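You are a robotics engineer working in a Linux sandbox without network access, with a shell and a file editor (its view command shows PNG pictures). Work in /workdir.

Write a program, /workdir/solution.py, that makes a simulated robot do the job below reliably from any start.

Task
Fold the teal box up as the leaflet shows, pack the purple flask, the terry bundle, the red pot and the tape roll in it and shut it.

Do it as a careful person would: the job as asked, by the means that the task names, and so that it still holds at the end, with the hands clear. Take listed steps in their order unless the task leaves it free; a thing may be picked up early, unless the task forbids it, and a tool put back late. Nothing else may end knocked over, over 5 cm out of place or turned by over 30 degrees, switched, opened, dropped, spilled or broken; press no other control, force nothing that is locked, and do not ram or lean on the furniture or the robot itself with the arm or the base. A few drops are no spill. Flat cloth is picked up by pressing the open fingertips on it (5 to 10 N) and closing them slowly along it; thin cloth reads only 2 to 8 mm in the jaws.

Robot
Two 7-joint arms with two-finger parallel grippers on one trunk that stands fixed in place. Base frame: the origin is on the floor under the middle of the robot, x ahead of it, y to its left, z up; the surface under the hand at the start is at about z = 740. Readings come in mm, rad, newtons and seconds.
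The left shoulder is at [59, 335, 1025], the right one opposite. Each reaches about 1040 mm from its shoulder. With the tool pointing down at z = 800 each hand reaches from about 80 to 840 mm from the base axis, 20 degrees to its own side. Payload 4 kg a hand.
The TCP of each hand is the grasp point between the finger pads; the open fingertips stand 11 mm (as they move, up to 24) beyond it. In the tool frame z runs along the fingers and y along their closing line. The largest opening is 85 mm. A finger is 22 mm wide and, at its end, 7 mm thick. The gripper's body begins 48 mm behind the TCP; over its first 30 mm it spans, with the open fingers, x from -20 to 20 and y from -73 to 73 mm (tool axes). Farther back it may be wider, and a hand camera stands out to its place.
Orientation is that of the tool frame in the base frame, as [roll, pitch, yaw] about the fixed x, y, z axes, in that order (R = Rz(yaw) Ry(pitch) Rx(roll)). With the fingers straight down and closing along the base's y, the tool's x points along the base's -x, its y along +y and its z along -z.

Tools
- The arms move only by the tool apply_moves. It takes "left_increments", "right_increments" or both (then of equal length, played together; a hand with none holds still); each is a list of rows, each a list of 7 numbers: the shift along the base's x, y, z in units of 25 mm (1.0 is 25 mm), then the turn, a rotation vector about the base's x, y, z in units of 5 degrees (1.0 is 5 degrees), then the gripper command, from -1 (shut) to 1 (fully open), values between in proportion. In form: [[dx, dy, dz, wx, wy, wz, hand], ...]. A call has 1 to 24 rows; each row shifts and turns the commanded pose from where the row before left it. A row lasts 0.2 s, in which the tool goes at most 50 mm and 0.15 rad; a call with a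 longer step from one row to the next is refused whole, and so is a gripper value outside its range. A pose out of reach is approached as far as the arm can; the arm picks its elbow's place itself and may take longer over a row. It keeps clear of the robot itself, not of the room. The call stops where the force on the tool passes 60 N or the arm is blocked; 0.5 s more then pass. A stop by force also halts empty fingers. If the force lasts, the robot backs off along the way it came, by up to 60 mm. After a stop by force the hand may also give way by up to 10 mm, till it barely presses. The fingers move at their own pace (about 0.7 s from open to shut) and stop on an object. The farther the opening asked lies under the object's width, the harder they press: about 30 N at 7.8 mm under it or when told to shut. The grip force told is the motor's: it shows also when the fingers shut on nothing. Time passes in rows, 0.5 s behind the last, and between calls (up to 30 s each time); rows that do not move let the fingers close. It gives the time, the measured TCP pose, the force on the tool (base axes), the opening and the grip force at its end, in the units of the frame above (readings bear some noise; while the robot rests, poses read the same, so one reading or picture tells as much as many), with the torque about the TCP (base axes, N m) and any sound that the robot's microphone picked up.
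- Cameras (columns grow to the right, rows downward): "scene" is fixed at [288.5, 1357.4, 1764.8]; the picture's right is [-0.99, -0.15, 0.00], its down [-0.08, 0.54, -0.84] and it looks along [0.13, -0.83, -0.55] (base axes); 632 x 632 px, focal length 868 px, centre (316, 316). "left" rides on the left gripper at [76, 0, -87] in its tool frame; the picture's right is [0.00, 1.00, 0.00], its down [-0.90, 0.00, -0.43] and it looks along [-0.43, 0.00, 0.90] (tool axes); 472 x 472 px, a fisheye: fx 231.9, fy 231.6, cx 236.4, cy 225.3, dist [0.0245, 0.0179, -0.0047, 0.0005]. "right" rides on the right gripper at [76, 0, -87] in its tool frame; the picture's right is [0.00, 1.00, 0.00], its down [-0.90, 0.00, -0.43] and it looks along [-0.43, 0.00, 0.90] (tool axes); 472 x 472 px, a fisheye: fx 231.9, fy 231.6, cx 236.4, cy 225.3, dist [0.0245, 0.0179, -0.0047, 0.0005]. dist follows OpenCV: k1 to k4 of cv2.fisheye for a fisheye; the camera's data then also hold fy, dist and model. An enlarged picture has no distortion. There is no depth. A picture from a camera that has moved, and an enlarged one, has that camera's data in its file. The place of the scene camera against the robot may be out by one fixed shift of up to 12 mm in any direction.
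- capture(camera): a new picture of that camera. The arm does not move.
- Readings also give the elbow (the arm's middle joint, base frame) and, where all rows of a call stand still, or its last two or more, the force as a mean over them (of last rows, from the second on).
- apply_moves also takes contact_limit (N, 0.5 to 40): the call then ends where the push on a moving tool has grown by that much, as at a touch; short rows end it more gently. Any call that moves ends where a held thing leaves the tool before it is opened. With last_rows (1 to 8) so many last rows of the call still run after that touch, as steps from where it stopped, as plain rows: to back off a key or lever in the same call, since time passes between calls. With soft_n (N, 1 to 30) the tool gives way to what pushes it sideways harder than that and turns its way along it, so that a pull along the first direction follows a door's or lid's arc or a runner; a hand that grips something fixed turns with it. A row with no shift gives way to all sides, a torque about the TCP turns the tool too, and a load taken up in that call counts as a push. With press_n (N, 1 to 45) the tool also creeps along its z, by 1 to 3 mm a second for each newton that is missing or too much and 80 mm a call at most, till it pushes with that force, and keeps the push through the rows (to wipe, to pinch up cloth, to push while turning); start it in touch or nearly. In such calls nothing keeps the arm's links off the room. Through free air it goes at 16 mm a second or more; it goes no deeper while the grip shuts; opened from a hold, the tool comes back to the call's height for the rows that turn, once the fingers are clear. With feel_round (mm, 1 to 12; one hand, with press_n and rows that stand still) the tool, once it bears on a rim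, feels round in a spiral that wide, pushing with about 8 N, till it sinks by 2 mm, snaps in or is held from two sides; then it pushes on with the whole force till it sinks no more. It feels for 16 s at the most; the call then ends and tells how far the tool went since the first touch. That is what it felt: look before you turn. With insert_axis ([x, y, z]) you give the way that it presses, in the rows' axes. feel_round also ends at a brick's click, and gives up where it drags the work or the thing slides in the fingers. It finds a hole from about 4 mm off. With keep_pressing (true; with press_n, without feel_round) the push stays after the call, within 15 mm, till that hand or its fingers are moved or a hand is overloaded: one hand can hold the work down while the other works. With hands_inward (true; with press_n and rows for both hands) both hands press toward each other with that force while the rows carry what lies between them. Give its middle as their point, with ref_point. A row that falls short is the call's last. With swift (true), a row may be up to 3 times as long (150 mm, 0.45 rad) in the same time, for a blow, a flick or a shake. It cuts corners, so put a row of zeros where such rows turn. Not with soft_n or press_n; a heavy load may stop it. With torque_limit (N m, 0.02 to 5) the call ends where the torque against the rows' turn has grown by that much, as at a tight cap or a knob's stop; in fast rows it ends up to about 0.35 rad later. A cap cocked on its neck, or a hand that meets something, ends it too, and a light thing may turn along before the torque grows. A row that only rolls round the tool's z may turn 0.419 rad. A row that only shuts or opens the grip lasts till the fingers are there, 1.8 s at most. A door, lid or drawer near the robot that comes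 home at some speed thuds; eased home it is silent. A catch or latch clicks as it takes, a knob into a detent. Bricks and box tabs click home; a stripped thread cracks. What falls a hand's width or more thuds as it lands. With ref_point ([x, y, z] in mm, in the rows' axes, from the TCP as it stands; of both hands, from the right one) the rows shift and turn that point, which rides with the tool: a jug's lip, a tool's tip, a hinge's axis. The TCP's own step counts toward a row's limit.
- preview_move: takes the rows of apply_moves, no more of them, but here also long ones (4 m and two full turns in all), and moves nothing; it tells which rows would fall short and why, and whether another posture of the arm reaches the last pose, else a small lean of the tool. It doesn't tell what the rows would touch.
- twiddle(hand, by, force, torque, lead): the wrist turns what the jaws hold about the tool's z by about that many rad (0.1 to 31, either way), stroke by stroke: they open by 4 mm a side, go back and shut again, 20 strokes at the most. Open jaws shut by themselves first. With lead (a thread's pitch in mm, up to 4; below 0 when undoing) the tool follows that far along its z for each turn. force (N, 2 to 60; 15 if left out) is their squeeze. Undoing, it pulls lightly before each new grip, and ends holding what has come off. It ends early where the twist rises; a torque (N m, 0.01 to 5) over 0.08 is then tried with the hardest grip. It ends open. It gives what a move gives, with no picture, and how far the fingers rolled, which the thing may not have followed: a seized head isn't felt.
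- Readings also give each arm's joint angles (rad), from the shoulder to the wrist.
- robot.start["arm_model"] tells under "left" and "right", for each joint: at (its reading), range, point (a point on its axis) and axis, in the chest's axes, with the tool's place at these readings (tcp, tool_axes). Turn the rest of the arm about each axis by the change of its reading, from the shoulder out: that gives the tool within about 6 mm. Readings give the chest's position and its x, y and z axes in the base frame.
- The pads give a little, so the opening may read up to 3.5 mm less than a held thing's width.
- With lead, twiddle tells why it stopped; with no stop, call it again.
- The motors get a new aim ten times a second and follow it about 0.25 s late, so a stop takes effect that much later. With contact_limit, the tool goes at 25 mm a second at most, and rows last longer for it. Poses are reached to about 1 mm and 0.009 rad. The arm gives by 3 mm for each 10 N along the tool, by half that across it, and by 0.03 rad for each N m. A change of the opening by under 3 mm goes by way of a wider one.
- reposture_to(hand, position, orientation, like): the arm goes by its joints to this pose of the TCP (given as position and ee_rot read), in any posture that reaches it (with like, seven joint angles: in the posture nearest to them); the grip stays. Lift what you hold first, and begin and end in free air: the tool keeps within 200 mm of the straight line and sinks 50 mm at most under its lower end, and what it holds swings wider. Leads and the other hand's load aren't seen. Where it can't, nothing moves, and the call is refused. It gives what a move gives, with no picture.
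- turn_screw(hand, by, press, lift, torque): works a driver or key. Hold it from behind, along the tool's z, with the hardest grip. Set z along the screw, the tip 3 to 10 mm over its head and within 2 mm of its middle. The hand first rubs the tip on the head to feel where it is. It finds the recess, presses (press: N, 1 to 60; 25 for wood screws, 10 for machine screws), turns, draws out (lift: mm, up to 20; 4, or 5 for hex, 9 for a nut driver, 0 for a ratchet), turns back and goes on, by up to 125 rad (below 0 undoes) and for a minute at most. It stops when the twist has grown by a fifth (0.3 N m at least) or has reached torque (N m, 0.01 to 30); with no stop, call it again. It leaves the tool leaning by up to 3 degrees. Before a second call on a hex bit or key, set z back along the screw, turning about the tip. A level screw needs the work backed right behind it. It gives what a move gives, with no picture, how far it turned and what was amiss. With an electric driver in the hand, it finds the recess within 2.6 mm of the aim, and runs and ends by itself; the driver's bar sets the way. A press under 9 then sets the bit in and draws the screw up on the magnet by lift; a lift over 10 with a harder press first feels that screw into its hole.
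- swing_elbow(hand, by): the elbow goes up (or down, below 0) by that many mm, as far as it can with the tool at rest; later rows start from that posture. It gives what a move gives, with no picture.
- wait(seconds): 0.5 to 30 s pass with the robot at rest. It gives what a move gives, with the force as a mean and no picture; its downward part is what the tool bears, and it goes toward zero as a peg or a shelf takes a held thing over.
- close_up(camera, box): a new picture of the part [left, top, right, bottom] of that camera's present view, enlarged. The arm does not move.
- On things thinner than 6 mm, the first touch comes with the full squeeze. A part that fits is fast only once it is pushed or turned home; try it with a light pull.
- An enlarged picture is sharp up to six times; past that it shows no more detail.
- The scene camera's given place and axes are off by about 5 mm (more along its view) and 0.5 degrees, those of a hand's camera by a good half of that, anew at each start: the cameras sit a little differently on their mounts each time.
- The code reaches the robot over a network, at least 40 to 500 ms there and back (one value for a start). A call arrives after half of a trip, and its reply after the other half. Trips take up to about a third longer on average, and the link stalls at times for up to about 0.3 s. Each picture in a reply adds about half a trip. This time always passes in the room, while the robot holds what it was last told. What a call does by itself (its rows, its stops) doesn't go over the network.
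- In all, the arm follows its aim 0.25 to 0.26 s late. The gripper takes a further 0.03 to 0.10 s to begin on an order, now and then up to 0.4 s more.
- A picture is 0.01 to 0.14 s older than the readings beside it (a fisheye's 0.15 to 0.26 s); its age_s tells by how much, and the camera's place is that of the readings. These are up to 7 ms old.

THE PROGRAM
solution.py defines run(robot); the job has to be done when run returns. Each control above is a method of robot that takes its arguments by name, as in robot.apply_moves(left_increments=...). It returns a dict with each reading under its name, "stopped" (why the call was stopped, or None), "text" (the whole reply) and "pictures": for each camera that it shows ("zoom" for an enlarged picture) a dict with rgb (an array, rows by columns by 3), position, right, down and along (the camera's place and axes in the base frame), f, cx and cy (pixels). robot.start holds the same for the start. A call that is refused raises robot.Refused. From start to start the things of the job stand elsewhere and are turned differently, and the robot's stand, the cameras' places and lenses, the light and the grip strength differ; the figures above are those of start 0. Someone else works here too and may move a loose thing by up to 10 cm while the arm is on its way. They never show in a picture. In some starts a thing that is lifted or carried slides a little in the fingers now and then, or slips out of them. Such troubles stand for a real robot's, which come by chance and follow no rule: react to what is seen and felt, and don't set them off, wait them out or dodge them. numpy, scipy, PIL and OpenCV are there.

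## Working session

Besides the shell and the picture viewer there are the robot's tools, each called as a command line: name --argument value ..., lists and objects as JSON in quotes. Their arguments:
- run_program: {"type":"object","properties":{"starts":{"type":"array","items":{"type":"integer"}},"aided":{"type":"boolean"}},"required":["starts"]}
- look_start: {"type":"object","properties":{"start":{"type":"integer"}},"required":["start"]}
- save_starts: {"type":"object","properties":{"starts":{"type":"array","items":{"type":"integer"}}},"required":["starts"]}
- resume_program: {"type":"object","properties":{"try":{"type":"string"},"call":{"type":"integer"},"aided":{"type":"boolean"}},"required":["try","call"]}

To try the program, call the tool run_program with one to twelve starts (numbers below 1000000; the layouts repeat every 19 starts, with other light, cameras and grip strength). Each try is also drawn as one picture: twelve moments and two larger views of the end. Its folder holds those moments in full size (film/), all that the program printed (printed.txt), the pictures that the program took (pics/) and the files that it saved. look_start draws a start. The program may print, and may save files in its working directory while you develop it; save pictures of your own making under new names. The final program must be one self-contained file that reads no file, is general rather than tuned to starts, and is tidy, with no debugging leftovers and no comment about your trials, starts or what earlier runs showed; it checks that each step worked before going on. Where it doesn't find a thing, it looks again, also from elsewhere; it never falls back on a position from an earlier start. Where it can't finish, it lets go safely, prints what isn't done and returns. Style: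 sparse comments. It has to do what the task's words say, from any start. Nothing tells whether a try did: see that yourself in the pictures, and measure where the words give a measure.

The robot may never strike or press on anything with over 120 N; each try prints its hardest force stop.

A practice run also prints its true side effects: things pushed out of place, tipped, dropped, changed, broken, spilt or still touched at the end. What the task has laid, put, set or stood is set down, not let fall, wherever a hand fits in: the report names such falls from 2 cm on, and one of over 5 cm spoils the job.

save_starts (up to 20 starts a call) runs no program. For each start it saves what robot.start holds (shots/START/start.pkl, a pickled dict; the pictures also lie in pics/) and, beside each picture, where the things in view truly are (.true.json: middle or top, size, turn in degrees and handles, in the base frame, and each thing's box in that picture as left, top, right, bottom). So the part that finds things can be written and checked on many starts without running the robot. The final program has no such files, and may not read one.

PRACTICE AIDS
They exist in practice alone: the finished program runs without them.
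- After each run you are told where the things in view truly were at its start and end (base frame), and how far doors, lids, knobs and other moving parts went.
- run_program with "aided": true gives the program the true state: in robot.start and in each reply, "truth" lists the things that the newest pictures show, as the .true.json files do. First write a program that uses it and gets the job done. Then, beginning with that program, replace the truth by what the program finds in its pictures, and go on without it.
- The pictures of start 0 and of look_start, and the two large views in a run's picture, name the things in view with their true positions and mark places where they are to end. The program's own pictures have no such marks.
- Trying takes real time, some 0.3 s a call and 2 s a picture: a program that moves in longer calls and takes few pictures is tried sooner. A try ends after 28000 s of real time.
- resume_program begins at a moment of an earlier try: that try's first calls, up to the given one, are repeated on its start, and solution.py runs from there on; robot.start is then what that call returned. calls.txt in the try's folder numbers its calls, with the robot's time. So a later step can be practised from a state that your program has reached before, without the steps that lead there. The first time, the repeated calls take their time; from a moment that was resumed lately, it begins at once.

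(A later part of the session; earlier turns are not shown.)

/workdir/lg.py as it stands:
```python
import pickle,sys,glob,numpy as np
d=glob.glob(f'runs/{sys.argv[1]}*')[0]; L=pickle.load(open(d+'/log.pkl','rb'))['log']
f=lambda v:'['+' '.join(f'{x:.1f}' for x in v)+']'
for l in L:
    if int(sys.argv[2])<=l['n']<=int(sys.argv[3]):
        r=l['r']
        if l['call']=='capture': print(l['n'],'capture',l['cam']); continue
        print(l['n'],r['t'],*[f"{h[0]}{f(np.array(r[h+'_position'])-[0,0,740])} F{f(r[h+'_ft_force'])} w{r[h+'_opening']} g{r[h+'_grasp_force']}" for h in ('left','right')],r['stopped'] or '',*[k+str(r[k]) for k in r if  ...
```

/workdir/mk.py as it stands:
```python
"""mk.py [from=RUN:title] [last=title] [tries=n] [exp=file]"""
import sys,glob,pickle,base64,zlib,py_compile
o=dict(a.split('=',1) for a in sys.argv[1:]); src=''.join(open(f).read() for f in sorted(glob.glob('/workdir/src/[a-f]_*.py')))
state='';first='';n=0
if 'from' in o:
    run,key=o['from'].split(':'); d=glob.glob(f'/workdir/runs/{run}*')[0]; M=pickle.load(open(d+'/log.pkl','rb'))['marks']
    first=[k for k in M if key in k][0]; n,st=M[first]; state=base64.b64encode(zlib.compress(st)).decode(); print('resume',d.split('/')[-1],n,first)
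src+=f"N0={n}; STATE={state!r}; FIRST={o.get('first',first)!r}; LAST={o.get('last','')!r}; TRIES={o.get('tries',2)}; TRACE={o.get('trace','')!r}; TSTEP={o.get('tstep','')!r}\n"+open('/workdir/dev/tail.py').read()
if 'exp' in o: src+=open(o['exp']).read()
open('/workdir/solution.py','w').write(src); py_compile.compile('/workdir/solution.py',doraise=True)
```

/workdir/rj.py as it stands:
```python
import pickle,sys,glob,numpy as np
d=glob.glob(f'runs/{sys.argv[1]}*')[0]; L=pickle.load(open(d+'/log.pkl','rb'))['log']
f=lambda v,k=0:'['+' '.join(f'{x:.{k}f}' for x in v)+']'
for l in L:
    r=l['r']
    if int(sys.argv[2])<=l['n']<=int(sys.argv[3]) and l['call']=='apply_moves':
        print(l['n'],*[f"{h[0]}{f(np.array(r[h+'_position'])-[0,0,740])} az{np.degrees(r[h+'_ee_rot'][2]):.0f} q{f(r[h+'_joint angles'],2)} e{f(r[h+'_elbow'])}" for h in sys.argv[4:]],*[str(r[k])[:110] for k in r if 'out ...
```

run_program --starts '[4,21,26,29,17,13]' --aided true

```text
start 4: the program ran to its end; ended at 20 s after 10 calls; force stops 0; side effects: none; picture: runs/043_start4/film.png
truly, at the start (base frame, mm): teal box middle [535.0, -121.0, 741.0], turned 180.0 degrees; purple flask middle [366.0, 135.0, 753.0], turned 46.0 degrees; teal box inside top [535.0, -122.0, 743.0], turned 180.0 degrees; terry bundle middle [474.0, 153.0, 754.0], turned 172.0 degrees; red pot middle [519.0, 247.0, 752.0], turned -52.0 degrees; tape roll middle [415.0, 252.0, 749.0], turned 116.0 degrees; teal box right side middle [425.0, -120.0, 741.0], turned to 0.0 degrees (shut 90.0, open 0.0); teal box right front ear middle [426.0, -5.0, 741.0], turned to -0.0 degrees (shut 90.0, open 0.0); teal box right back ear middle [424.0, -234.0, 741.0], turned to 0.0 degrees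 (shut 90.0, open 0.0); teal box front wall middle [535.0, -6.0, 741.0], turned to -0.0 degrees (shut 90.0, open 0.0); teal box inner wall middle [536.0, 52.0, 741.0], turned to -0.0 degrees (shut 90.0, open 0.0); teal box back wall middle [534.0, -235.0, 741.0], turned to -0.0 degrees (shut 90.0, open 0.0); teal box wall top middle [536.0, 23.0, 741.0], turned to -0.0 degrees (shut 90.0, open 0.0); teal box left side middle [644.0, -121.0, 741.0], turned to 0.0 degrees (shut 90.0, open 0.0); teal box left front ear middle [645.0, -6.0, 741.0], turned to -0.0 degrees (shut 90.0, open 0.0); teal box left back ear middle [643.0, -236.0, 741.0], turned to 0.0 degrees (shut 90.0, open 0.0)
truly, at the end (base frame, mm): teal box middle [535.0, -121.0, 741.0], turned 180.0 degrees; purple flask middle [366.0, 135.0, 753.0], turned 46.0 degrees; teal box inside top [535.0, -122.0, 743.0], turned 180.0 degrees; terry bundle middle [474.0, 153.0, 754.0], turned 172.0 degrees; red pot middle [519.0, 247.0, 752.0], turned -52.0 degrees; tape roll middle [415.0, 252.0, 749.0], turned 116.0 degrees; teal box inner wall middle [536.0, 52.0, 741.0], turned to -0.0 degrees (shut 90.0, open 0.0); teal box right lid wing middle [433.0, -347.0, 741.0], turned to 0.0 degrees (shut 90.0, open 0.0); teal box lid middle [533.0, -345.0, 741.0], turned to 0.0 degrees (shut 90.0, open 0.0); teal box back wall middle [534.0, -235.0, 741.0], turned to -0.0 degrees (shut 90.0, open 0.0); teal box right back ear middle [424.0, -234.0, 741.0], turned to 0.0 degrees (shut 90.0, open 0.0); teal box wall top middle [536.0, 23.0, 741.0], turned to -0.0 degrees (shut 90.0, open 0.0); teal box right front ear middle [426.0, -5.0, 741.0], turned to -0.0 degrees (shut 90.0, open 0.0); teal box front wall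 middle [535.0, -6.0, 741.0], turned to -0.0 degrees (shut 90.0, open 0.0); teal box left lid wing middle [632.0, -349.0, 741.0], turned to 0.0 degrees (shut 90.0, open 0.0); teal box lid flap middle [532.0, -450.0, 741.0], turned to 0.0 degrees (shut 90.0, open 0.0)
truly, parts that move: teal box right side turns from 90 (shut) to 0 (open) degrees: 0 at the start, 0 to 0 on the way, 0 at the end; teal box right front ear turns from 90 (shut) to 0 (open) degrees: -0 at the start, -0 to -0 on the way, -0 at the end; teal box right back ear turns from 90 (shut) to 0 (open) degrees: 0 at the start, 0 to 0 on the way, 0 at the end; teal box front wall turns from 90 (shut) to 0 (open) degrees: -0 at the start, -0 to -0 on the way, -0 at the end; teal box inner wall turns from 90 (shut) to 0 (open) degrees: -0 at the start, -0 to -0 on the way, -0 at the end; teal box back wall turns from 90 (shut) to 0 (open) degrees: -0 at the start, -0 to -0 on the way, -0 at the end; teal box wall top turns from 90 (shut) to 0 (open) degrees: -0 at the start, -0 to -0 on the way, -0 at the end; teal box left side turns from 90 (shut) to 0 (open) degrees: 0 at the start, 0 to 0 on the way, 0 at the end
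look round @0   @10 [534.1 -120.5 -0.5] edge 247.0 leaf [704 -138] 3.0 210 things 4 [0.6 -1.2 2.6 -0.1 0.1 -0.1] [2.4 -2.3 0.1 0.0 -0.1 -0.1]
end 10 19.7

start 21: the program ran to its end; ended at 21 s after 10 calls; force stops 0; side effects: none; picture: runs/043_start21/film.png
truly, at the start (base frame, mm): teal box middle [505.0, -83.0, 741.0], turned -179.0 degrees; purple flask middle [478.0, 158.0, 753.0], turned -169.0 degrees; teal box inside top [505.0, -85.0, 743.0], turned -179.0 degrees; terry bundle middle [628.0, 272.0, 754.0], turned 25.0 degrees; red pot middle [348.0, 116.0, 752.0], turned -64.0 degrees; tape roll middle [466.0, 253.0, 749.0], turned 114.0 degrees; teal box right side middle [395.0, -86.0, 741.0], turned to 0.0 degrees (shut 90.0, open 0.0); teal box right back ear middle [398.0, -200.0, 741.0], turned to 0.0 degrees (shut 90.0, open 0.0); teal box back wall middle [508.0, -198.0, 741.0], turned to -0.0 degrees (shut 90.0, open 0.0); teal box right front ear middle [392.0, 29.0, 741.0], turned to -0.0 degrees (shut 90.0, open 0.0); teal box front wall middle [502.0, 32.0, 741.0], turned to -0.0 degrees (shut 90.0, open 0.0); teal box left side middle [614.0, -80.0, 741.0], turned to 0.0 degrees (shut 90.0, open 0.0); teal box right lid wing middle [411.0, -313.0, 741.0], turned to 0.0 degrees (shut 90.0, open 0.0); teal box left back ear middle [617.0, -194.0, 741.0], turned to 0.0 degrees (shut 90.0, open 0.0); teal box inner wall middle [500.0, 89.0, 741.0], turned to -0.0 degrees (shut 90.0, open 0.0); teal box lid middle [510.0, -307.0, 741.0], turned to 0.0 degrees (shut 90.0, open 0.0)
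truly, at the end (base frame, mm): teal box middle [505.0, -83.0, 741.0], turned -179.0 degrees; purple flask middle [478.0, 158.0, 753.0], turned -169.0 degrees; teal box inside top [505.0, -85.0, 743.0], turned -179.0 degrees; terry bundle middle [628.0, 272.0, 754.0], turned 25.0 degrees; red pot middle [348.0, 116.0, 752.0], turned -64.0 degrees; tape roll middle [466.0, 253.0, 749.0], turned 114.0 degrees; teal box inner wall middle [500.0, 89.0, 741.0], turned to -0.0 degrees (shut 90.0, open 0.0); teal box wall top middle [501.0, 61.0, 741.0], turned to -0.0 degrees (shut 90.0, open 0.0); teal box lid middle [510.0, -307.0, 741.0], turned to 0.0 degrees (shut 90.0, open 0.0); teal box back wall middle [508.0, -198.0, 741.0], turned to -0.0 degrees (shut 90.0, open 0.0); teal box front wall middle [502.0, 32.0, 741.0], turned to -0.0 degrees (shut 90.0, open 0.0); teal box right lid wing middle [411.0, -313.0, 741.0], turned to 0.0 degrees (shut 90.0, open 0.0); teal box right back ear middle [398.0, -200.0, 741.0], turned to 0.0 degrees (shut 90.0, open 0.0); teal box right front ear middle [392.0, 29.0, 741.0], turned to -0.0 degrees (shut 90.0, open 0.0); teal box left lid wing middle [610.0, -308.0, 741.0], turned to 0.0 degrees (shut 90.0, open 0.0); teal box left back ear middle [617.0, -194.0, 741.0], turned to 0.0 degrees (shut 90.0, open 0.0)
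truly, parts that move: teal box right side turns from 90 (shut) to 0 (open) degrees: 0 at the start, 0 to 0 on the way, 0 at the end; teal box right back ear turns from 90 (shut) to 0 (open) degrees: 0 at the start, 0 to 0 on the way, 0 at the end; teal box back wall turns from 90 (shut) to 0 (open) degrees: -0 at the start, -0 to -0 on the way, -0 at the end; teal box right front ear turns from 90 (shut) to 0 (open) degrees: -0 at the start, -0 to -0 on the way, -0 at the end; teal box front wall turns from 90 (shut) to 0 (open) degrees: -0 at the start, -0 to -0 on the way, -0 at the end; teal box left side turns from 90 (shut) to 0 (open) degrees: 0 at the start, 0 to 0 on the way, 0 at the end; teal box right lid wing turns from 90 (shut) to 0 (open) degrees: 0 at the start, 0 to 0 on the way, 0 at the end; teal box left back ear turns from 90 (shut) to 0 (open) degrees: 0 at the start, 0 to 0 on the way, 0 at the end
look round @0   @10 [504.5 -82.4 1.4] edge 298.0 leaf [720 -121] -18.5 213 things 4 [1.8 -0.1 -3.1 0.1 0.0 0.2] [0.7 -0.5 1.2 0.0 0.1 -0.2]
end 10 20.3

start 26: the program ran to its end; ended at 20 s after 10 calls; force stops 0; side effects: none; picture: runs/043_start26/film.png
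truly, at the start (base frame, mm): teal box middle [472.0, -229.0, 741.0], turned 160.0 degrees; purple flask middle [502.0, 189.0, 753.0], turned 49.0 degrees; teal box inside top [472.0, -230.0, 743.0], turned 160.0 degrees; terry bundle middle [319.0, 86.0, 754.0], turned -27.0 degrees; red pot middle [411.0, 35.0, 752.0], turned 147.0 degrees; tape roll middle [407.0, 216.0, 749.0], turned -80.0 degrees; teal box right front ear middle [409.0, -83.0, 741.0], turned to -0.0 degrees (shut 90.0, open 0.0); teal box front wall middle [512.0, -121.0, 741.0], turned to -0.0 degrees (shut 90.0, open 0.0); teal box wall top middle [521.0, -94.0, 741.0], turned to -0.0 degrees (shut 90.0, open 0.0); teal box right side middle [369.0, -191.0, 741.0], turned to 0.0 degrees (shut 90.0, open 0.0); teal box inner wall middle [531.0, -67.0, 741.0], turned to 0.0 degrees (shut 90.0, open 0.0); teal box left front ear middle [615.0, -158.0, 741.0], turned to -0.0 degrees (shut 90.0, open 0.0); teal box left side middle [575.0, -266.0, 741.0], turned to 0.0 degrees (shut 90.0, open 0.0); teal box right back ear middle [330.0, -298.0, 741.0], turned to 0.0 degrees (shut 90.0, open 0.0); teal box back wall middle [433.0, -336.0, 741.0], turned to -0.0 degrees (shut 90.0, open 0.0); teal box left back ear middle [536.0, -373.0, 741.0], turned to 0.0 degrees (shut 90.0, open 0.0)
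truly, at the end (base frame, mm): teal box middle [472.0, -229.0, 741.0], turned 160.0 degrees; purple flask middle [502.0, 189.0, 753.0], turned 49.0 degrees; teal box inside top [472.0, -230.0, 743.0], turned 160.0 degrees; terry bundle middle [319.0, 86.0, 754.0], turned -27.0 degrees; red pot middle [411.0, 35.0, 752.0], turned 147.0 degrees; tape roll middle [407.0, 216.0, 749.0], turned -80.0 degrees; teal box right front ear middle [409.0, -83.0, 741.0], turned to -0.0 degrees (shut 90.0, open 0.0); teal box back wall middle [433.0, -336.0, 741.0], turned to -0.0 degrees (shut 90.0, open 0.0); teal box lid middle [395.0, -439.0, 741.0], turned to 0.0 degrees (shut 90.0, open 0.0); teal box inner wall middle [531.0, -67.0, 741.0], turned to 0.0 degrees (shut 90.0, open 0.0); teal box left lid wing middle [487.0, -476.0, 741.0], turned to 0.0 degrees (shut 90.0, open 0.0); teal box left back ear middle [536.0, -373.0, 741.0], turned to 0.0 degrees (shut 90.0, open 0.0); teal box wall top middle [521.0, -94.0, 741.0], turned to -0.0 degrees (shut 90.0, open 0.0); teal box front wall middle [512.0, -121.0, 741.0], turned to -0.0 degrees (shut 90.0, open 0.0); teal box right lid wing middle [301.0, -408.0, 741.0], turned to 0.0 degrees (shut 90.0, open 0.0); teal box right back ear middle [330.0, -298.0, 741.0], turned to 0.0 degrees (shut 90.0, open 0.0)
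truly, parts that move: teal box right front ear turns from 90 (shut) to 0 (open) degrees: -0 at the start, -0 to -0 on the way, -0 at the end; teal box front wall turns from 90 (shut) to 0 (open) degrees: -0 at the start, -0 to -0 on the way, -0 at the end; teal box wall top turns from 90 (shut) to 0 (open) degrees: -0 at the start, -0 to -0 on the way, -0 at the end; teal box right side turns from 90 (shut) to 0 (open) degrees: 0 at the start, 0 to 0 on the way, 0 at the end; teal box inner wall turns from 90 (shut) to 0 (open) degrees: 0 at the start, 0 to 0 on the way, 0 at the end; teal box left front ear turns from 90 (shut) to 0 (open) degrees: -0 at the start, -0 to -0 on the way, -0 at the end; teal box left side turns from 90 (shut) to 0 (open) degrees: 0 at the start, 0 to 0 on the way, 0 at the end; teal box right back ear turns from 90 (shut) to 0 (open) degrees: 0 at the start, 0 to 0 on the way, 0 at the end
look round @0   @10 [472.7 -227.9 -20.1] edge 199.0 leaf [652 -277] -5.5 213 things 4 [4.5 -1.0 1.2 -0.1 -0.3 -0.1] [-1.5 -0.7 -4.6 -0.1 -0.0 -0.1]
end 10 19.6

start 29: the program ran to its end; ended at 27 s after 9 calls; force stops 0; side effects: none; picture: runs/043_start29/film.png
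truly, at the start (base frame, mm): teal box middle [485.0, 11.0, 741.0], turned 159.0 degrees; purple flask middle [352.0, 357.0, 753.0], turned -148.0 degrees; teal box inside top [484.0, 10.0, 743.0], turned 159.0 degrees; terry bundle middle [356.0, 232.0, 754.0], turned 54.0 degrees; red pot middle [442.0, 289.0, 752.0], turned 76.0 degrees; tape roll middle [593.0, 379.0, 749.0], turned 27.0 degrees; teal box right side middle [383.0, 51.0, 741.0], turned to 0.0 degrees (shut 90.0, open 0.0); teal box right back ear middle [342.0, -56.0, 741.0], turned to 0.0 degrees (shut 90.0, open 0.0); teal box back wall middle [444.0, -96.0, 741.0], turned to -0.0 degrees (shut 90.0, open 0.0); teal box right front ear middle [424.0, 158.0, 741.0], turned to -0.0 degrees (shut 90.0, open 0.0); teal box right lid wing middle [311.0, -166.0, 741.0], turned to 0.0 degrees (shut 90.0, open 0.0); teal box front wall middle [526.0, 119.0, 741.0], turned to -0.0 degrees (shut 90.0, open 0.0); teal box lid middle [405.0, -198.0, 741.0], turned to 0.0 degrees (shut 90.0, open 0.0); teal box wall top middle [536.0, 146.0, 741.0], turned to -0.0 degrees (shut 90.0, open 0.0); teal box left side middle [587.0, -28.0, 741.0], turned to 0.0 degrees (shut 90.0, open 0.0); teal box left back ear middle [547.0, -134.0, 741.0], turned to 0.0 degrees (shut 90.0, open 0.0)
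truly, at the end (base frame, mm): teal box middle [485.0, 11.0, 741.0], turned 159.0 degrees; purple flask middle [352.0, 357.0, 753.0], turned -148.0 degrees; teal box inside top [484.0, 10.0, 743.0], turned 159.0 degrees; terry bundle middle [356.0, 232.0, 754.0], turned 54.0 degrees; red pot middle [442.0, 289.0, 752.0], turned 76.0 degrees; tape roll middle [593.0, 379.0, 749.0], turned 27.0 degrees; teal box back wall middle [444.0, -96.0, 741.0], turned to -0.0 degrees (shut 90.0, open 0.0); teal box right front ear middle [424.0, 158.0, 741.0], turned to -0.0 degrees (shut 90.0, open 0.0); teal box lid middle [405.0, -198.0, 741.0], turned to 0.0 degrees (shut 90.0, open 0.0); teal box left lid wing middle [497.0, -237.0, 741.0], turned to 0.0 degrees (shut 90.0, open 0.0); teal box left back ear middle [547.0, -134.0, 741.0], turned to 0.0 degrees (shut 90.0, open 0.0); teal box inner wall middle [547.0, 172.0, 741.0], turned to -0.0 degrees (shut 90.0, open 0.0); teal box wall top middle [536.0, 146.0, 741.0], turned to -0.0 degrees (shut 90.0, open 0.0); teal box front wall middle [526.0, 119.0, 741.0], turned to -0.0 degrees (shut 90.0, open 0.0); teal box right lid wing middle [311.0, -166.0, 741.0], turned to 0.0 degrees (shut 90.0, open 0.0); teal box right back ear middle [342.0, -56.0, 741.0], turned to 0.0 degrees (shut 90.0, open 0.0)
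truly, parts that move: teal box right side turns from 90 (shut) to 0 (open) degrees: 0 at the start, 0 to 0 on the way, 0 at the end; teal box right back ear turns from 90 (shut) to 0 (open) degrees: 0 at the start, 0 to 0 on the way, 0 at the end; teal box back wall turns from 90 (shut) to 0 (open) degrees: -0 at the start, -0 to -0 on the way, -0 at the end; teal box right front ear turns from 90 (shut) to 0 (open) degrees: -0 at the start, -0 to -0 on the way, -0 at the end; teal box right lid wing turns from 90 (shut) to 0 (open) degrees: 0 at the start, 0 to 0 on the way, 0 at the end; teal box front wall turns from 90 (shut) to 0 (open) degrees: -0 at the start, -0 to -0 on the way, -0 at the end; teal box lid turns from 90 (shut) to 0 (open) degrees: 0 at the start, 0 to 0 on the way, 0 at the end; teal box wall top turns from 90 (shut) to 0 (open) degrees: -0 at the start, -0 to -0 on the way, -0 at the end
look round @0   @9 [485.1 12.0 -20.9] edge 250.0 leaf [683 -94] -7.0 213 things 4 [2.2 -1.1 -1.3 -0.2 -0.3 -0.1] [-0.1 -0.1 -3.4 -0.0 -0.0 0.3]
end 9 26.6

start 17: the program ran to its end; ended at 29 s after 10 calls; force stops 0; side effects: none; picture: runs/043_start17/film.png
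truly, at the start (base frame, mm): teal box middle [490.0, 13.0, 741.0], turned 150.0 degrees; purple flask middle [321.0, 290.0, 753.0], turned 136.0 degrees; teal box inside top [489.0, 12.0, 743.0], turned 150.0 degrees; terry bundle middle [434.0, 271.0, 754.0], turned -83.0 degrees; red pot middle [531.0, 347.0, 752.0], turned 58.0 degrees; tape roll middle [646.0, 222.0, 749.0], turned -110.0 degrees; teal box right back ear middle [339.0, -32.0, 741.0], turned to 0.0 degrees (shut 90.0, open 0.0); teal box right side middle [395.0, 67.0, 741.0], turned to 0.0 degrees (shut 90.0, open 0.0); teal box back wall middle [434.0, -87.0, 741.0], turned to -0.0 degrees (shut 90.0, open 0.0); teal box right lid wing middle [292.0, -136.0, 741.0], turned to 0.0 degrees (shut 90.0, open 0.0); teal box right front ear middle [452.0, 167.0, 741.0], turned to -0.0 degrees (shut 90.0, open 0.0); teal box lid middle [380.0, -182.0, 741.0], turned to 0.0 degrees (shut 90.0, open 0.0); teal box front wall middle [547.0, 113.0, 741.0], turned to -0.0 degrees (shut 90.0, open 0.0); teal box left back ear middle [529.0, -140.0, 741.0], turned to 0.0 degrees (shut 90.0, open 0.0); teal box left side middle [586.0, -41.0, 741.0], turned to 0.0 degrees (shut 90.0, open 0.0); teal box wall top middle [561.0, 138.0, 741.0], turned to -0.0 degrees (shut 90.0, open 0.0)
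truly, at the end (base frame, mm): teal box middle [490.0, 13.0, 741.0], turned 150.0 degrees; purple flask middle [321.0, 290.0, 753.0], turned 136.0 degrees; teal box inside top [489.0, 12.0, 743.0], turned 150.0 degrees; terry bundle middle [434.0, 271.0, 754.0], turned -83.0 degrees; red pot middle [531.0, 347.0, 752.0], turned 58.0 degrees; tape roll middle [646.0, 222.0, 749.0], turned -110.0 degrees; teal box right front ear middle [452.0, 167.0, 741.0], turned to -0.0 degrees (shut 90.0, open 0.0); teal box left back ear middle [529.0, -140.0, 741.0], turned to 0.0 degrees (shut 90.0, open 0.0); teal box back wall middle [434.0, -87.0, 741.0], turned to -0.0 degrees (shut 90.0, open 0.0); teal box left lid wing middle [465.0, -234.0, 741.0], turned to 0.0 degrees (shut 90.0, open 0.0); teal box lid middle [380.0, -182.0, 741.0], turned to 0.0 degrees (shut 90.0, open 0.0); teal box inner wall middle [575.0, 163.0, 741.0], turned to -0.0 degrees (shut 90.0, open 0.0); teal box wall top middle [561.0, 138.0, 741.0], turned to -0.0 degrees (shut 90.0, open 0.0); teal box front wall middle [547.0, 113.0, 741.0], turned to -0.0 degrees (shut 90.0, open 0.0); teal box right side middle [395.0, 67.0, 741.0], turned to 0.0 degrees (shut 90.0, open 0.0); teal box left side middle [586.0, -41.0, 741.0], turned to 0.0 degrees (shut 90.0, open 0.0)
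truly, parts that move: teal box right back ear turns from 90 (shut) to 0 (open) degrees: 0 at the start, 0 to 0 on the way, 0 at the end; teal box right side turns from 90 (shut) to 0 (open) degrees: 0 at the start, 0 to 0 on the way, 0 at the end; teal box back wall turns from 90 (shut) to 0 (open) degrees: -0 at the start, -0 to -0 on the way, -0 at the end; teal box right lid wing turns from 90 (shut) to 0 (open) degrees: 0 at the start, 0 to 0 on the way, 0 at the end; teal box right front ear turns from 90 (shut) to 0 (open) degrees: -0 at the start, -0 to -0 on the way, -0 at the end; teal box lid turns from 90 (shut) to 0 (open) degrees: 0 at the start, 0 to 0 on the way, 0 at the end; teal box front wall turns from 90 (shut) to 0 (open) degrees: -0 at the start, -0 to -0 on the way, -0 at the end; teal box left back ear turns from 90 (shut) to 0 (open) degrees: 0 at the start, 0 to 0 on the way, 0 at the end
look round @0   @10 [490.4 14.1 -29.6] edge 250.0 leaf [726 -84] 5.5 211 things 4 [1.3 1.3 -4.1 -0.0 -0.1 0.2] [0.5 -0.6 -2.1 -0.2 -0.3 0.2]
end 10 28.5

start 13: the program ran to its end; ended at 28 s after 10 calls; force stops 0; side effects: none; picture: runs/043_start13/film.png
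truly, at the start (base frame, mm): teal box middle [376.0, -163.0, 741.0], turned 166.0 degrees; purple flask middle [336.0, 170.0, 753.0], turned 112.0 degrees; teal box inside top [375.0, -164.0, 743.0], turned 166.0 degrees; terry bundle middle [458.0, 256.0, 754.0], turned -126.0 degrees; red pot middle [485.0, 157.0, 752.0], turned -33.0 degrees; tape roll middle [638.0, 148.0, 749.0], turned 150.0 degrees; leaflet middle [733.0, -165.0, 873.0], turned -94.0 degrees; teal box left front ear middle [510.0, -78.0, 741.0], turned to -0.0 degrees (shut 90.0, open 0.0); teal box left side middle [482.0, -189.0, 741.0], turned to 0.0 degrees (shut 90.0, open 0.0); teal box front wall middle [404.0, -51.0, 741.0], turned to -0.0 degrees (shut 90.0, open 0.0); teal box wall top middle [411.0, -23.0, 741.0], turned to -0.0 degrees (shut 90.0, open 0.0); teal box inner wall middle [418.0, 4.0, 741.0], turned to -0.0 degrees (shut 90.0, open 0.0); teal box left back ear middle [454.0, -300.0, 741.0], turned to 0.0 degrees (shut 90.0, open 0.0); teal box back wall middle [348.0, -274.0, 741.0], turned to -0.0 degrees (shut 90.0, open 0.0); teal box right front ear middle [298.0, -24.0, 741.0], turned to -0.0 degrees (shut 90.0, open 0.0); teal box right side middle [269.0, -136.0, 741.0], turned to 0.0 degrees (shut 90.0, open 0.0)
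truly, at the end (base frame, mm): teal box middle [376.0, -163.0, 741.0], turned 166.0 degrees; purple flask middle [336.0, 170.0, 753.0], turned 112.0 degrees; teal box inside top [375.0, -164.0, 743.0], turned 166.0 degrees; terry bundle middle [458.0, 256.0, 754.0], turned -126.0 degrees; red pot middle [485.0, 157.0, 752.0], turned -33.0 degrees; tape roll middle [638.0, 148.0, 749.0], turned 150.0 degrees; teal box lid middle [321.0, -380.0, 741.0], turned to 0.0 degrees (shut 90.0, open 0.0); teal box inner wall middle [418.0, 4.0, 741.0], turned to -0.0 degrees (shut 90.0, open 0.0); teal box back wall middle [348.0, -274.0, 741.0], turned to -0.0 degrees (shut 90.0, open 0.0); teal box wall top middle [411.0, -23.0, 741.0], turned to -0.0 degrees (shut 90.0, open 0.0); teal box right front ear middle [298.0, -24.0, 741.0], turned to -0.0 degrees (shut 90.0, open 0.0); teal box left lid wing middle [417.0, -408.0, 741.0], turned to 0.0 degrees (shut 90.0, open 0.0); teal box front wall middle [404.0, -51.0, 741.0], turned to -0.0 degrees (shut 90.0, open 0.0); teal box left back ear middle [454.0, -300.0, 741.0], turned to 0.0 degrees (shut 90.0, open 0.0); teal box right lid wing middle [224.0, -359.0, 741.0], turned to 0.0 degrees (shut 90.0, open 0.0); teal box right back ear middle [242.0, -247.0, 741.0], turned to 0.0 degrees (shut 90.0, open 0.0)
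truly, parts that move: teal box left front ear turns from 90 (shut) to 0 (open) degrees: -0 at the start, -0 to -0 on the way, -0 at the end; teal box left side turns from 90 (shut) to 0 (open) degrees: 0 at the start, 0 to 0 on the way, 0 at the end; teal box front wall turns from 90 (shut) to 0 (open) degrees: -0 at the start, -0 to -0 on the way, -0 at the end; teal box wall top turns from 90 (shut) to 0 (open) degrees: -0 at the start, -0 to -0 on the way, -0 at the end; teal box inner wall turns from 90 (shut) to 0 (open) degrees: -0 at the start, -0 to -0 on the way, -0 at the end; teal box left back ear turns from 90 (shut) to 0 (open) degrees: 0 at the start, 0 to 0 on the way, 0 at the end; teal box back wall turns from 90 (shut) to 0 (open) degrees: -0 at the start, -0 to -0 on the way, -0 at the end; teal box right front ear turns from 90 (shut) to 0 (open) degrees: -0 at the start, -0 to -0 on the way, -0 at the end
look round @0   @10 [375.8 -162.8 -14.1] edge 199.0 leaf [639 -162] -3.5 213 things 4 [4.2 -2.1 -1.4 0.3 0.2 -0.1] [1.4 1.3 -7.8 0.1 -0.1 0.2]
end 10 27.4
```

```bash
cd /workdir; python3 mk.py tries=3
```

```text
(no output)
```

run_program --starts '[21,26,29,28,11,12,14,15,16,17,18]' --aided true

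```text
start 21: the simulator could not run this start; take another

start 26: the simulator could not run this start; take another

start 29: the program ran to its end; ended at 362 s after 166 calls; force stops 0; side effects: none; picture: runs/044_start29/film.png
truly, at the start (base frame, mm): teal box middle [485.0, 11.0, 741.0], turned 159.0 degrees; purple flask middle [352.0, 357.0, 753.0], turned -148.0 degrees; teal box inside top [484.0, 10.0, 743.0], turned 159.0 degrees; terry bundle middle [356.0, 232.0, 754.0], turned 54.0 degrees; red pot middle [442.0, 289.0, 752.0], turned 76.0 degrees; tape roll middle [593.0, 379.0, 749.0], turned 27.0 degrees; teal box right side middle [383.0, 51.0, 741.0], turned to 0.0 degrees (shut 90.0, open 0.0); teal box right back ear middle [342.0, -56.0, 741.0], turned to 0.0 degrees (shut 90.0, open 0.0); teal box back wall middle [444.0, -96.0, 741.0], turned to -0.0 degrees (shut 90.0, open 0.0); teal box right front ear middle [424.0, 158.0, 741.0], turned to -0.0 degrees (shut 90.0, open 0.0); teal box right lid wing middle [311.0, -166.0, 741.0], turned to 0.0 degrees (shut 90.0, open 0.0); teal box front wall middle [526.0, 119.0, 741.0], turned to -0.0 degrees (shut 90.0, open 0.0); teal box lid middle [405.0, -198.0, 741.0], turned to 0.0 degrees (shut 90.0, open 0.0); teal box wall top middle [536.0, 146.0, 741.0], turned to -0.0 degrees (shut 90.0, open 0.0); teal box left side middle [587.0, -28.0, 741.0], turned to 0.0 degrees (shut 90.0, open 0.0); teal box left back ear middle [547.0, -134.0, 741.0], turned to 0.0 degrees (shut 90.0, open 0.0)
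truly, at the end (base frame, mm): teal box middle [482.0, 14.0, 742.0], turned 159.0 degrees; purple flask middle [352.0, 357.0, 753.0], turned -148.0 degrees; teal box inside top [481.0, 12.0, 743.0], turned 159.0 degrees; terry bundle middle [356.0, 232.0, 754.0], turned 54.0 degrees; red pot middle [442.0, 289.0, 752.0], turned 76.0 degrees; tape roll middle [593.0, 379.0, 749.0], turned 27.0 degrees; teal box left lid wing middle [494.0, -235.0, 742.0], turned to 0.0 degrees (shut 90.0, open 0.0); teal box wall top middle [512.0, 94.0, 794.0], turned to 71.3 degrees (shut 90.0, open 0.0); teal box right front ear middle [460.0, 114.0, 768.0], turned to 89.6 degrees (shut 90.0, open 0.0); teal box front wall middle [513.0, 97.0, 767.0], turned to 89.8 degrees (shut 90.0, open 0.0); teal box inner wall middle [511.0, 90.0, 769.0], turned to 107.5 degrees (shut 90.0, open 0.0); teal box lid middle [402.0, -196.0, 741.0], turned to 0.0 degrees (shut 90.0, open 0.0); teal box lid flap middle [365.0, -294.0, 742.0], turned to 0.0 degrees (shut 90.0, open 0.0); teal box left front ear middle [564.0, 74.0, 768.0], turned to 89.6 degrees (shut 90.0, open 0.0); teal box left back ear middle [503.0, -88.0, 768.0], turned to 86.7 degrees (shut 90.0, open 0.0); teal box right side middle [403.0, 44.0, 767.0], turned to 88.4 degrees (shut 90.0, open 0.0)
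truly, parts that move: teal box right side turns from 90 (shut) to 0 (open) degrees: 0 at the start, 0 to 143.9 on the way, 88.4 at the end; teal box right back ear turns from 90 (shut) to 0 (open) degrees: 0 at the start, -21.7 to 165.1 on the way, 86.7 at the end; teal box back wall turns from 90 (shut) to 0 (open) degrees: -0 at the start, -0.1 to 0.6 on the way, -0 at the end; teal box right front ear turns from 90 (shut) to 0 (open) degrees: -0 at the start, -21.7 to 163.7 on the way, 89.6 at the end; teal box right lid wing turns from 90 (shut) to 0 (open) degrees: 0 at the start, 0 to 0 on the way, 0 at the end; teal box front wall turns from 90 (shut) to 0 (open) degrees: -0 at the start, -0 to 90.7 on the way, 89.8 at the end; teal box lid turns from 90 (shut) to 0 (open) degrees: 0 at the start, -0.1 to 0 on the way, 0 at the end; teal box wall top turns from 90 (shut) to 0 (open) degrees: -0 at the start, -0 to 97.2 on the way, 71.3 at the end
look round @0   @9 [485.1 12.1 -20.9] edge 250.0 leaf [683 -93] -7.0 212 things 4 [2.2 -1.2 -1.3 -0.2 -0.3 -0.1] [-0.4 -0.0 -3.2 -0.0 -0.0 0.3]
near side @9   @34 est s-=86 e--=-9 e-+=-9 s-=86
far side @34   @59 est s+=84 e+-=-5 e++=-5 s+=85
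back ears @59   @74 e--=87 s-=83
   @84 e+-=87 s+=82
front ears @84   @101 e-+=86
   @111 e++=88
front wall @111   @120 est front=2
   hold 40 grip 10 [1 11 3] [0 5 2] [-1 5 2]
   @130 est front=13 front=10 top=3
   @139 est front=48 front=48 inner=17 s+=85 s-=86 top=34
   LEFT 143
   LEFT 144
  TROUBLE right hand out of reach, approached as far as the arm can @ 150 fold_front [1034, 1006, 1318]
  TROUBLE the box is not in plain view @ 159 fold_front [1018, 1312, 731]
  TROUBLE the box is not in plain view @ 165 fold_front [1018, 1312, 731]
end 166 362.1

start 28: the simulator could not run this start; take another

start 11: the simulator could not run this start; take another

start 12: the simulator could not run this start; take another

start 14: the simulator could not run this start; take another

start 15: the simulator could not run this start; take another

start 16: the simulator could not run this start; take another

start 17: the simulator could not run this start; take another

start 18: the simulator could not run this start; take another
```

```bash
cd /workdir; ls runs | grep 044; ls runs/044_start29 runs/044_start21 2>&1 | head -20; df -h . /tmp | tail -2; free -g | head -2; python3 lg.py 044_start29 140 152; python3 rj.py 044_start29 146 151 right
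```

```text
044_start11
044_start12
044_start14
044_start15
044_start16
044_start17
044_start18
044_start21
044_start26
044_start28
044_start29
runs/044_start21:
log.pkl
pics
printed.txt
solution.py

runs/044_start29:
calls.txt
film
film.png
log.pkl
pics
printed.txt
solution.py
/dev/vda        252G  1.9G   80G   3% /
/dev/vda        252G  1.9G   80G   3% /
               total        used        free      shared  buff/cache   available
Mem:               3           0           3           0           0           3
140 325.3 l[599.4 167.9 88.6] F[0.0 -0.1 0.0] w40.3 g0.0 r[484.4 4.2 28.4] F[-0.4 -0.8 37.7] w0.0 g22.2 
141 329.8 l[563.6 74.5 64.6] F[0.2 0.5 2.3] w70.7 g0.5 r[484.4 4.2 28.4] F[0.6 -0.8 38.5] w0.0 g22.1 
142 331.9 l[560.5 61.7 41.8] F[0.2 0.9 5.5] w32.3 g2.5 r[484.4 4.2 28.4] F[-0.1 -1.3 39.6] w0.0 g22.1 
143 333.6 l[560.1 64.1 37.3] F[0.7 1.6 0.8] w24.9 g2.8 r[484.4 3.2 29.1] F[-0.8 -1.1 2.6] w0.0 g24.6 stopped in row 3 (left hand): the held thing left the tool; the commanded pose is now the measured one
144 335.3 l[562.2 65.5 37.3] F[0.1 0.8 0.3] w23.5 g1.8 r[484.5 2.8 29.1] F[-0.5 -1.8 3.1] w0.0 g24.5 stopped in row 1 (left hand): the held thing left the tool; the commanded pose is now the measured one
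145 336.1 l[561.9 65.2 37.2] F[3.9 0.3 0.3] w23.7 g2.5 r[484.7 3.5 28.5] F[0.9 -5.5 40.4] w0.0 g21.5 
146 338.5 l[561.6 74.9 40.6] F[4.5 1.1 -20.6] w9.8 g20.4 r[483.2 5.3 28.9] F[-1.0 -2.7 41.6] w0.0 g21.7 
147 339.5 l[561.6 75.2 39.4] F[2.4 -0.6 -5.1] w9.8 g20.2 r[483.2 5.4 28.4] F[0.4 -3.4 41.4] w0.0 g22.1 
148 340.6 l[561.4 74.9 40.6] F[0.4 -1.2 0.4] w9.8 g20.4 r[484.0 5.8 41.2] F[0.1 -0.1 0.0] w0.0 g24.6 
149 342.0 l[561.2 74.6 40.0] F[-0.3 -0.2 -0.9] w9.1 g20.3 r[484.7 5.9 120.7] F[-0.4 0.3 -0.6] w0.0 g24.2 
150 343.9 l[561.3 74.7 40.2] F[0.2 0.8 0.0] w9.1 g20.6 r[449.9 84.2 125.9] F[0.9 -0.8 0.9] w0.0 g24.5  right hand out of reach, approached as far as the arm canrow 6 (row 6: the arm would meet the other arm; short by 27.0 mm and 0.052 rad)
151 345.8 l[561.1 74.7 38.9] F[-0.9 0.2 0.2] w44.3 g0.0 r[450.0 84.6 126.1] F[-0.8 -0.6 0.0] w0.0 g24.5 
152 347.3 l[559.9 74.8 153.0] F[-0.7 -0.1 0.2] w44.3 g0.1 r[450.0 84.6 126.1] F[0.3 -1.1 -0.8] w0.0 g24.3 
146 r[483 5 29] az-110 q[0.20 0.83 -0.43 1.96 -1.14 0.03 -1.22] e[362 -278 1311]
147 r[483 5 28] az-110 q[0.19 0.83 -0.43 1.96 -1.14 0.03 -1.22] e[362 -278 1313]
148 r[484 6 41] az-111 q[0.36 0.75 -0.19 1.94 -1.11 0.21 -1.34] e[330 -232 1335]
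149 r[485 6 121] az-111 q[0.54 0.57 0.08 1.90 -0.90 0.46 -1.64] e[259 -218 1376]
150 r[450 84 126] az-110 q[1.36 0.81 0.81 1.50 -0.49 0.92 -2.43] e[130 -32 1314] row 6 (row 6: the arm would meet the other arm; short by 27.0 mm and 0.052 rad)
151 r[450 85 126] az-110 q[1.36 0.81 0.81 1.50 -0.49 0.92 -2.43] e[133 -31 1312]
```

```bash
cd /workdir; for s in 21 26 28 11 12 14 15 16 17 18; do echo "== $s $(ls runs/044_start$s/pics | wc -l) $(stat -c %y runs/044_start$s/printed.txt | cut -c12-19)"; cat runs/044_start$s/printed.txt | cut -c1-170 | grep -v "^   @\|heard\|LEFT"; done
```

```text
== 21 86 13:08:24
look round @0   @10 [504.5 -82.4 1.4] edge 298.0 leaf [720 -121] -18.5 213 things 4 [1.8 -0.2 -2.9 0.1 0.0 0.2] [0.6 -0.5 1.3 0.0 0.1 -0.2]
near side @10   drag [-40 -45 -1] got [-36 -45 -1] at [468 -127 0]
far side @44   @69 est s+=83 s+=84
back ears @69   @83 e--=88 s-=84
front ears @93   @110 e-+=92
front wall @120   @129 est front=2
   hold 39 grip 10 [1 11 5] [-0 0 -0] [0 0 -0]
   hold 39 grip 12 [-0 12 3] [0 -0 0] [-0 0 0]
   hold 38 grip 8 [-0 9 5] [-0 4 1] [-0 3 2]
near wing @190   @198 s+=89 s-=89
far wing @215   @240 est w+=96 w+=96
flap @240   @264 est flap=74 flap=74
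raise the back wall @264   @270 ERR[1.6 1.9 -0.3] tilt0
pack the purple flask @282
== 26 82 13:07:55
look round @0   @10 [472.8 -228.0 -20.1] edge 199.0 leaf [652 -276] -5.5 214 things 4 [4.4 -0.8 1.2 -0.1 -0.3 -0.1] [-1.5 -0.7 -4.5 -0.1 -0.0 -0.1]
near side @10   @35 est s-=86 e--=-10 e-+=-10 s-=86
far side @35   drag [-22 -18 16] got [-10 -17 13] at [465 -245 -7]
   drag [-13 -1 3] got [-7 1 2] at [458 -244 -5]
back ears @78   @93 e--=91
front ears @103   @120 e-+=89 s-=84 ERR[-0.3 1.5 -0.2] tilt0
front wall @130   @139 est front=2
   hold 35 grip 10 [-0 8 2] [-1 -1 0] [1 1 0]
   hold 37 grip 12 [-2 15 5] [1 4 2] [1 3 1]
near wing @190   @201 s+=89
   drag [-38 112 13] got [-41 112 14] at [418 -127 8]
far wing @226   @251 est w+=97 w+=97
flap @251
== 28 86 13:08:17
look round @0   @9 [606.1 -106.7 -36.3] edge 349.0 leaf [831 -33] -4.0 213 things 4 [1.5 3.4 0.2 0.1 0.1 0.0] [3.6 -0.8 1.2 -0.2 -0.0 0.0]
near side @9   drag [-148 -37 36] got [-154 -28 35] at [452 -134 -1]
far side @44   @69 est s+=85 e+-=-9 e++=-9 s+=86
back ears @69   @83 e--=90 s-=84
front ears @93   @110 e-+=89
front wall @120   @129 est front=1
   hold 31 grip 10 [-1 12 6] [2 4 2] [1 5 3]
near wing @170   @178 s+=89 s-=89
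far wing @195   @220 est w+=96 w+=96
flap @220   @244 est flap=75 flap=75
raise the back wall @244   @250 ERR[0.6 2.7 -0.2] tilt0
pack the purple flask @262   in purpl[-34 25 16] astray 3
pack the terry bundle @278
== 11 86 13:08:16
look round @0   @9 [540.8 -88.4 -18.9] edge 298.0 leaf [798 -70] -3.0 211 things 4 [-1.5 0.9 4.4 -0.2 -0.2 0.0] [1.2 -2.0 1.4 -0.2 0.1 0.2]
near side @9   drag [-125 -73 27] got [-118 -60 24] at [423 -149 5]
   drag [-7 -29 3] got [-4 -30 2] at [419 -179 7]
far side @53   @61 ERR[-0.9 1.6 -0.2] tilt0
back ears @78   @93 e--=89 s-=83
front ears @103   @120 e-+=87 ERR[-0.6 1.5 -0.0] tilt0
front wall @130   @139 est front=2
   hold 36 grip 10 [-3 11 5] [0 2 -0] [-0 4 1]
near wing @180   @188 s+=89 s-=89
   hold 18 grip 12 [-12 0 4] [-0 -0 0]
   hold 19 grip 10 [-8 -1 5] [-0 0 1]
far wing @213   @238 est w+=95 w+=95
flap @238   @262 est flap=74 flap=74
raise the back wall @262   @280 est back=31 flap=50
pack the purple flask @280
== 12 88 13:08:28
look round @0   @10 [460.7 -160.9 19.3] edge 298.0 leaf [764 -132] 4.0 211 things 3 [-1.2 -0.9 0.4 0.2 -0.2 0.1] [1.9 -0.7 3.5 0.1 -0.2 -0.0]
near side @10   drag [9 -0 -3] got [4 -2 -2] at [465 -163 17]
far side @44   @69 est s+=85 e+-=-9 e++=-9 s+=86
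back ears @69   @83 e--=89 s-=84
front ears @93   @110 e-+=86
front wall @120   @129 est front=2
   hold 31 grip 10 [-2 9 2] [0 0 0] [-2 0 0]
   hold 31 grip 12 [-0 14 6] [0 2 0] [1 3 0]
near wing @180   @188 s+=90 s-=90
   hold 18 grip 11 [-9 1 5] [-1 1 0]
   hold 16 grip 9 [-6 1 4] [-0 1 1]
   hold 17 grip 14 [-10 -0 3] [0 -1 -1]
  TROUBLE the fingers slid off the edge @ 201 fold [917]
far wing @234   @259 est w+=96 w+=96
flap @259   @283 est flap=74 flap=74
raise the back wall @283   @289 ERR[-0.6 3.1 0.0] tilt0
pack the purple flask @301
== 14 92 13:08:19
look round @0   @10 [516.2 -210.7 -17.6] edge 298.0 leaf [773 -90] 0.5 210 things 4 [0.5 -1.3 -3.7 0.3 -0.2 -0.0] [3.7 0.0 -4.4 0.1 -0.2 0.3]
near side @10   drag [-52 33 18] got [-33 36 14] at [483 -175 -4]
far side @44   @69 est s+=85 e+-=-10 e++=-10 s+=86
back ears @69   @84 e--=90
front ears @94   @111 e-+=87
front wall @121   @130 est front=1
   hold 35 grip 10 [-1 10 5] [0 1 0] [-0 -1 1]
   hold 36 grip 12 [-0 13 5] [1 3 1] [1 3 1]
near wing @181   @189 s+=89 s-=89
   hold 16 grip 11 [-10 1 3] [1 -1 0]
far wing @210   @235 est w+=96 w+=96
flap @235   @259 est flap=74 flap=74
raise the back wall @259   drag [-27 14 -1] got [-27 13 -1] at [458 -162 -4]
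pack the purple flask @287   in purpl[-32 23 16] astray 3
pack the terry bundle @303
== 15 104 13:08:21
look round @0   @10 [595.8 -125.9 -2.3] edge 349.0 leaf [790 -173] 3.5 214 things 4 [1.2 -0.5 0.1 -0.1 -0.0 0.2] [-1.5 -2.1 -1.0 0.1 -0.1 0.1]
near side @10   drag [-138 16 2] got [-118 15 -0] at [477 -111 -3]
   drag [-19 1 3] got [-13 2 2] at [464 -109 -1]
far side @54   @79 est s+=85 e+-=-10 e++=-10 s+=86
back ears @79   @93 e--=88 s-=83
front ears @103   @120 e-+=87
front wall @130   @139 est front=2
   hold 36 grip 10 [0 11 4] [-0 -0 0] [-1 -1 1]
near wing @179   @187 s+=89 s-=89
far wing @204   @229 est w+=96 w+=96
flap @229   @253 est flap=74 flap=74
raise the back wall @253   @259 ERR[1.7 0.5 -0.4] tilt0
pack the purple flask @271   in purpl[-34 21 16] astray 3
pack the terry bundle @287   in purpl[-34 22 16] terry[34 -41 17] astray 2
pack the red pot @303   in purpl[-34 22 16] terry[34 -41 17] red p[-24 -55 15] astray 1
pack the tape roll @320   in purpl[-35 22 16] terry[34 -41 17] red p[-24 -55 15] tape [27 39 12] astray 0
shut the lid @337   @342 est back=32 est lid=0
== 16 102 13:08:21
look round @0   @10 [475.1 -133.5 -18.0] edge 298.0 leaf [755 -215] -14.5 211 things 4 [5.8 0.1 -5.4 0.0 -0.1 0.1] [0.2 -0.7 -2.0 0.0 -0.3 0.0]
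near side @10   @35 est s-=85 e--=-7 e-+=-7 s-=85
far side @35   @60 est s+=84 e+-=-7 e++=-7 s+=85
back ears @60   drag [2 -12 10] got [-10 -8 5] at [464 -141 -13]
   drag [6 -3 5] got [5 -3 3] at [469 -144 -9]
front ears @102   @119 e-+=88
front wall @130   @139 est front=2
   hold 36 grip 10 [1 8 4] [1 4 2] [2 4 2]
near wing @180   @191 s-=89
   drag [4 69 5] got [5 69 5] at [470 -76 -4]
far wing @216   @241 est w+=96 w+=96
flap @241   @265 est flap=74 flap=74
raise the back wall @265   @271 inner=101 ERR[-0.1 1.5 0.2] tilt0
pack the purple flask @283   @299 ERR[0.2 -1.7 0.1] tilt0
   in purpl[-35 25 16] astray 3
pack the terry bundle @299   in purpl[-34 24 16] terry[33 -40 17] astray 2
pack the red pot @316   in purpl[-34 24 16] terry[35 -40 17] red p[-25 -60 15] astray 1
pack the tape roll @332
== 17 100 13:08:19
look round @0   @10 [490.5 14.1 -29.5] edge 250.0 leaf [726 -84] 5.5 211 things 4 [1.3 1.2 -4.2 -0.0 -0.1 0.1] [0.5 -0.7 -2.1 -0.2 -0.3 0.2]
near side @10   drag [-14 -39 26] got [-18 -35 21] at [472 -21 -8]
far side @44   @52 ERR[-0.6 1.5 -0.1] tilt0
back ears @69   @83 e--=87 s-=84
front ears @93   @103 ERR[0.5 1.6 0.1] tilt0
front wall @121   @130 est front=2 ERR[0.2 1.6 -0.0] tilt0
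   hold 38 grip 10 [1 8 3] [1 4 1] [1 3 1]
near wing @170   @178 s+=89 s-=89
far wing @195   @220 est w+=95 w+=96
flap @220   @244 est flap=74 flap=73
raise the back wall @244   @262 est back=29 flap=50
pack the purple flask @262   in purpl[-32 23 16] astray 3
pack the terry bundle @278   in purpl[-32 23 16] terry[35 -39 17] astray 2
pack the red pot @294   @310 ERR[-0.3 1.7 0.1] tilt0
   in purpl[-32 23 16] terry[35 -39 17] red p[-25 -56 15] astray 1
pack the tape roll @310   @326 ERR[0.2 1.5 -0.1] tilt0
   in purpl[-35 23 16] terry[34 -39 17] red p[-25 -56 15] tape [27 42 12] astray 0
shut the lid @326   @331 est back=30 est lid=0
== 18 104 13:08:21
look round @0   @10 [533.2 -149.9 1.4] edge 298.0 leaf [699 -171] -2.5 210 things 4 [1.6 -2.9 0.7 -0.1 0.1 -0.1] [1.7 -0.4 1.3 0.2 -0.0 0.1]
near side @10   @35 est s-=87 e--=-11 e-+=-12 s-=86
far side @35   drag [-70 -80 -6] got [-62 -77 -4] at [472 -227 -3]
back ears @69   @84 e--=87 s-=84
front ears @94   @111 e-+=89
front wall @121   @130 est front=2 ERR[0.6 1.6 0.0] tilt0
   hold 37 grip 10 [-1 11 5] [-1 4 2] [0 5 2]
  TROUBLE the box is not in plain view @ 151 fold_front [1026, 963, 737]
near wing @189   @201 s+=90 s-=90
   drag [65 200 -5] got [63 199 -5] at [534 -26 -8]
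far wing @226   @251 est w+=96 w+=97
flap @251   @275 est flap=75 flap=74
raise the back wall @275   @293 est back=31 flap=49 ERR[0.6 -1.5 -0.4] tilt0
pack the purple flask @293   in purpl[-31 23 16] astray 3
pack the terry bundle @310   in purpl[-31 24 16] terry[35 -41 17] astray 2
pack the red pot @327
```

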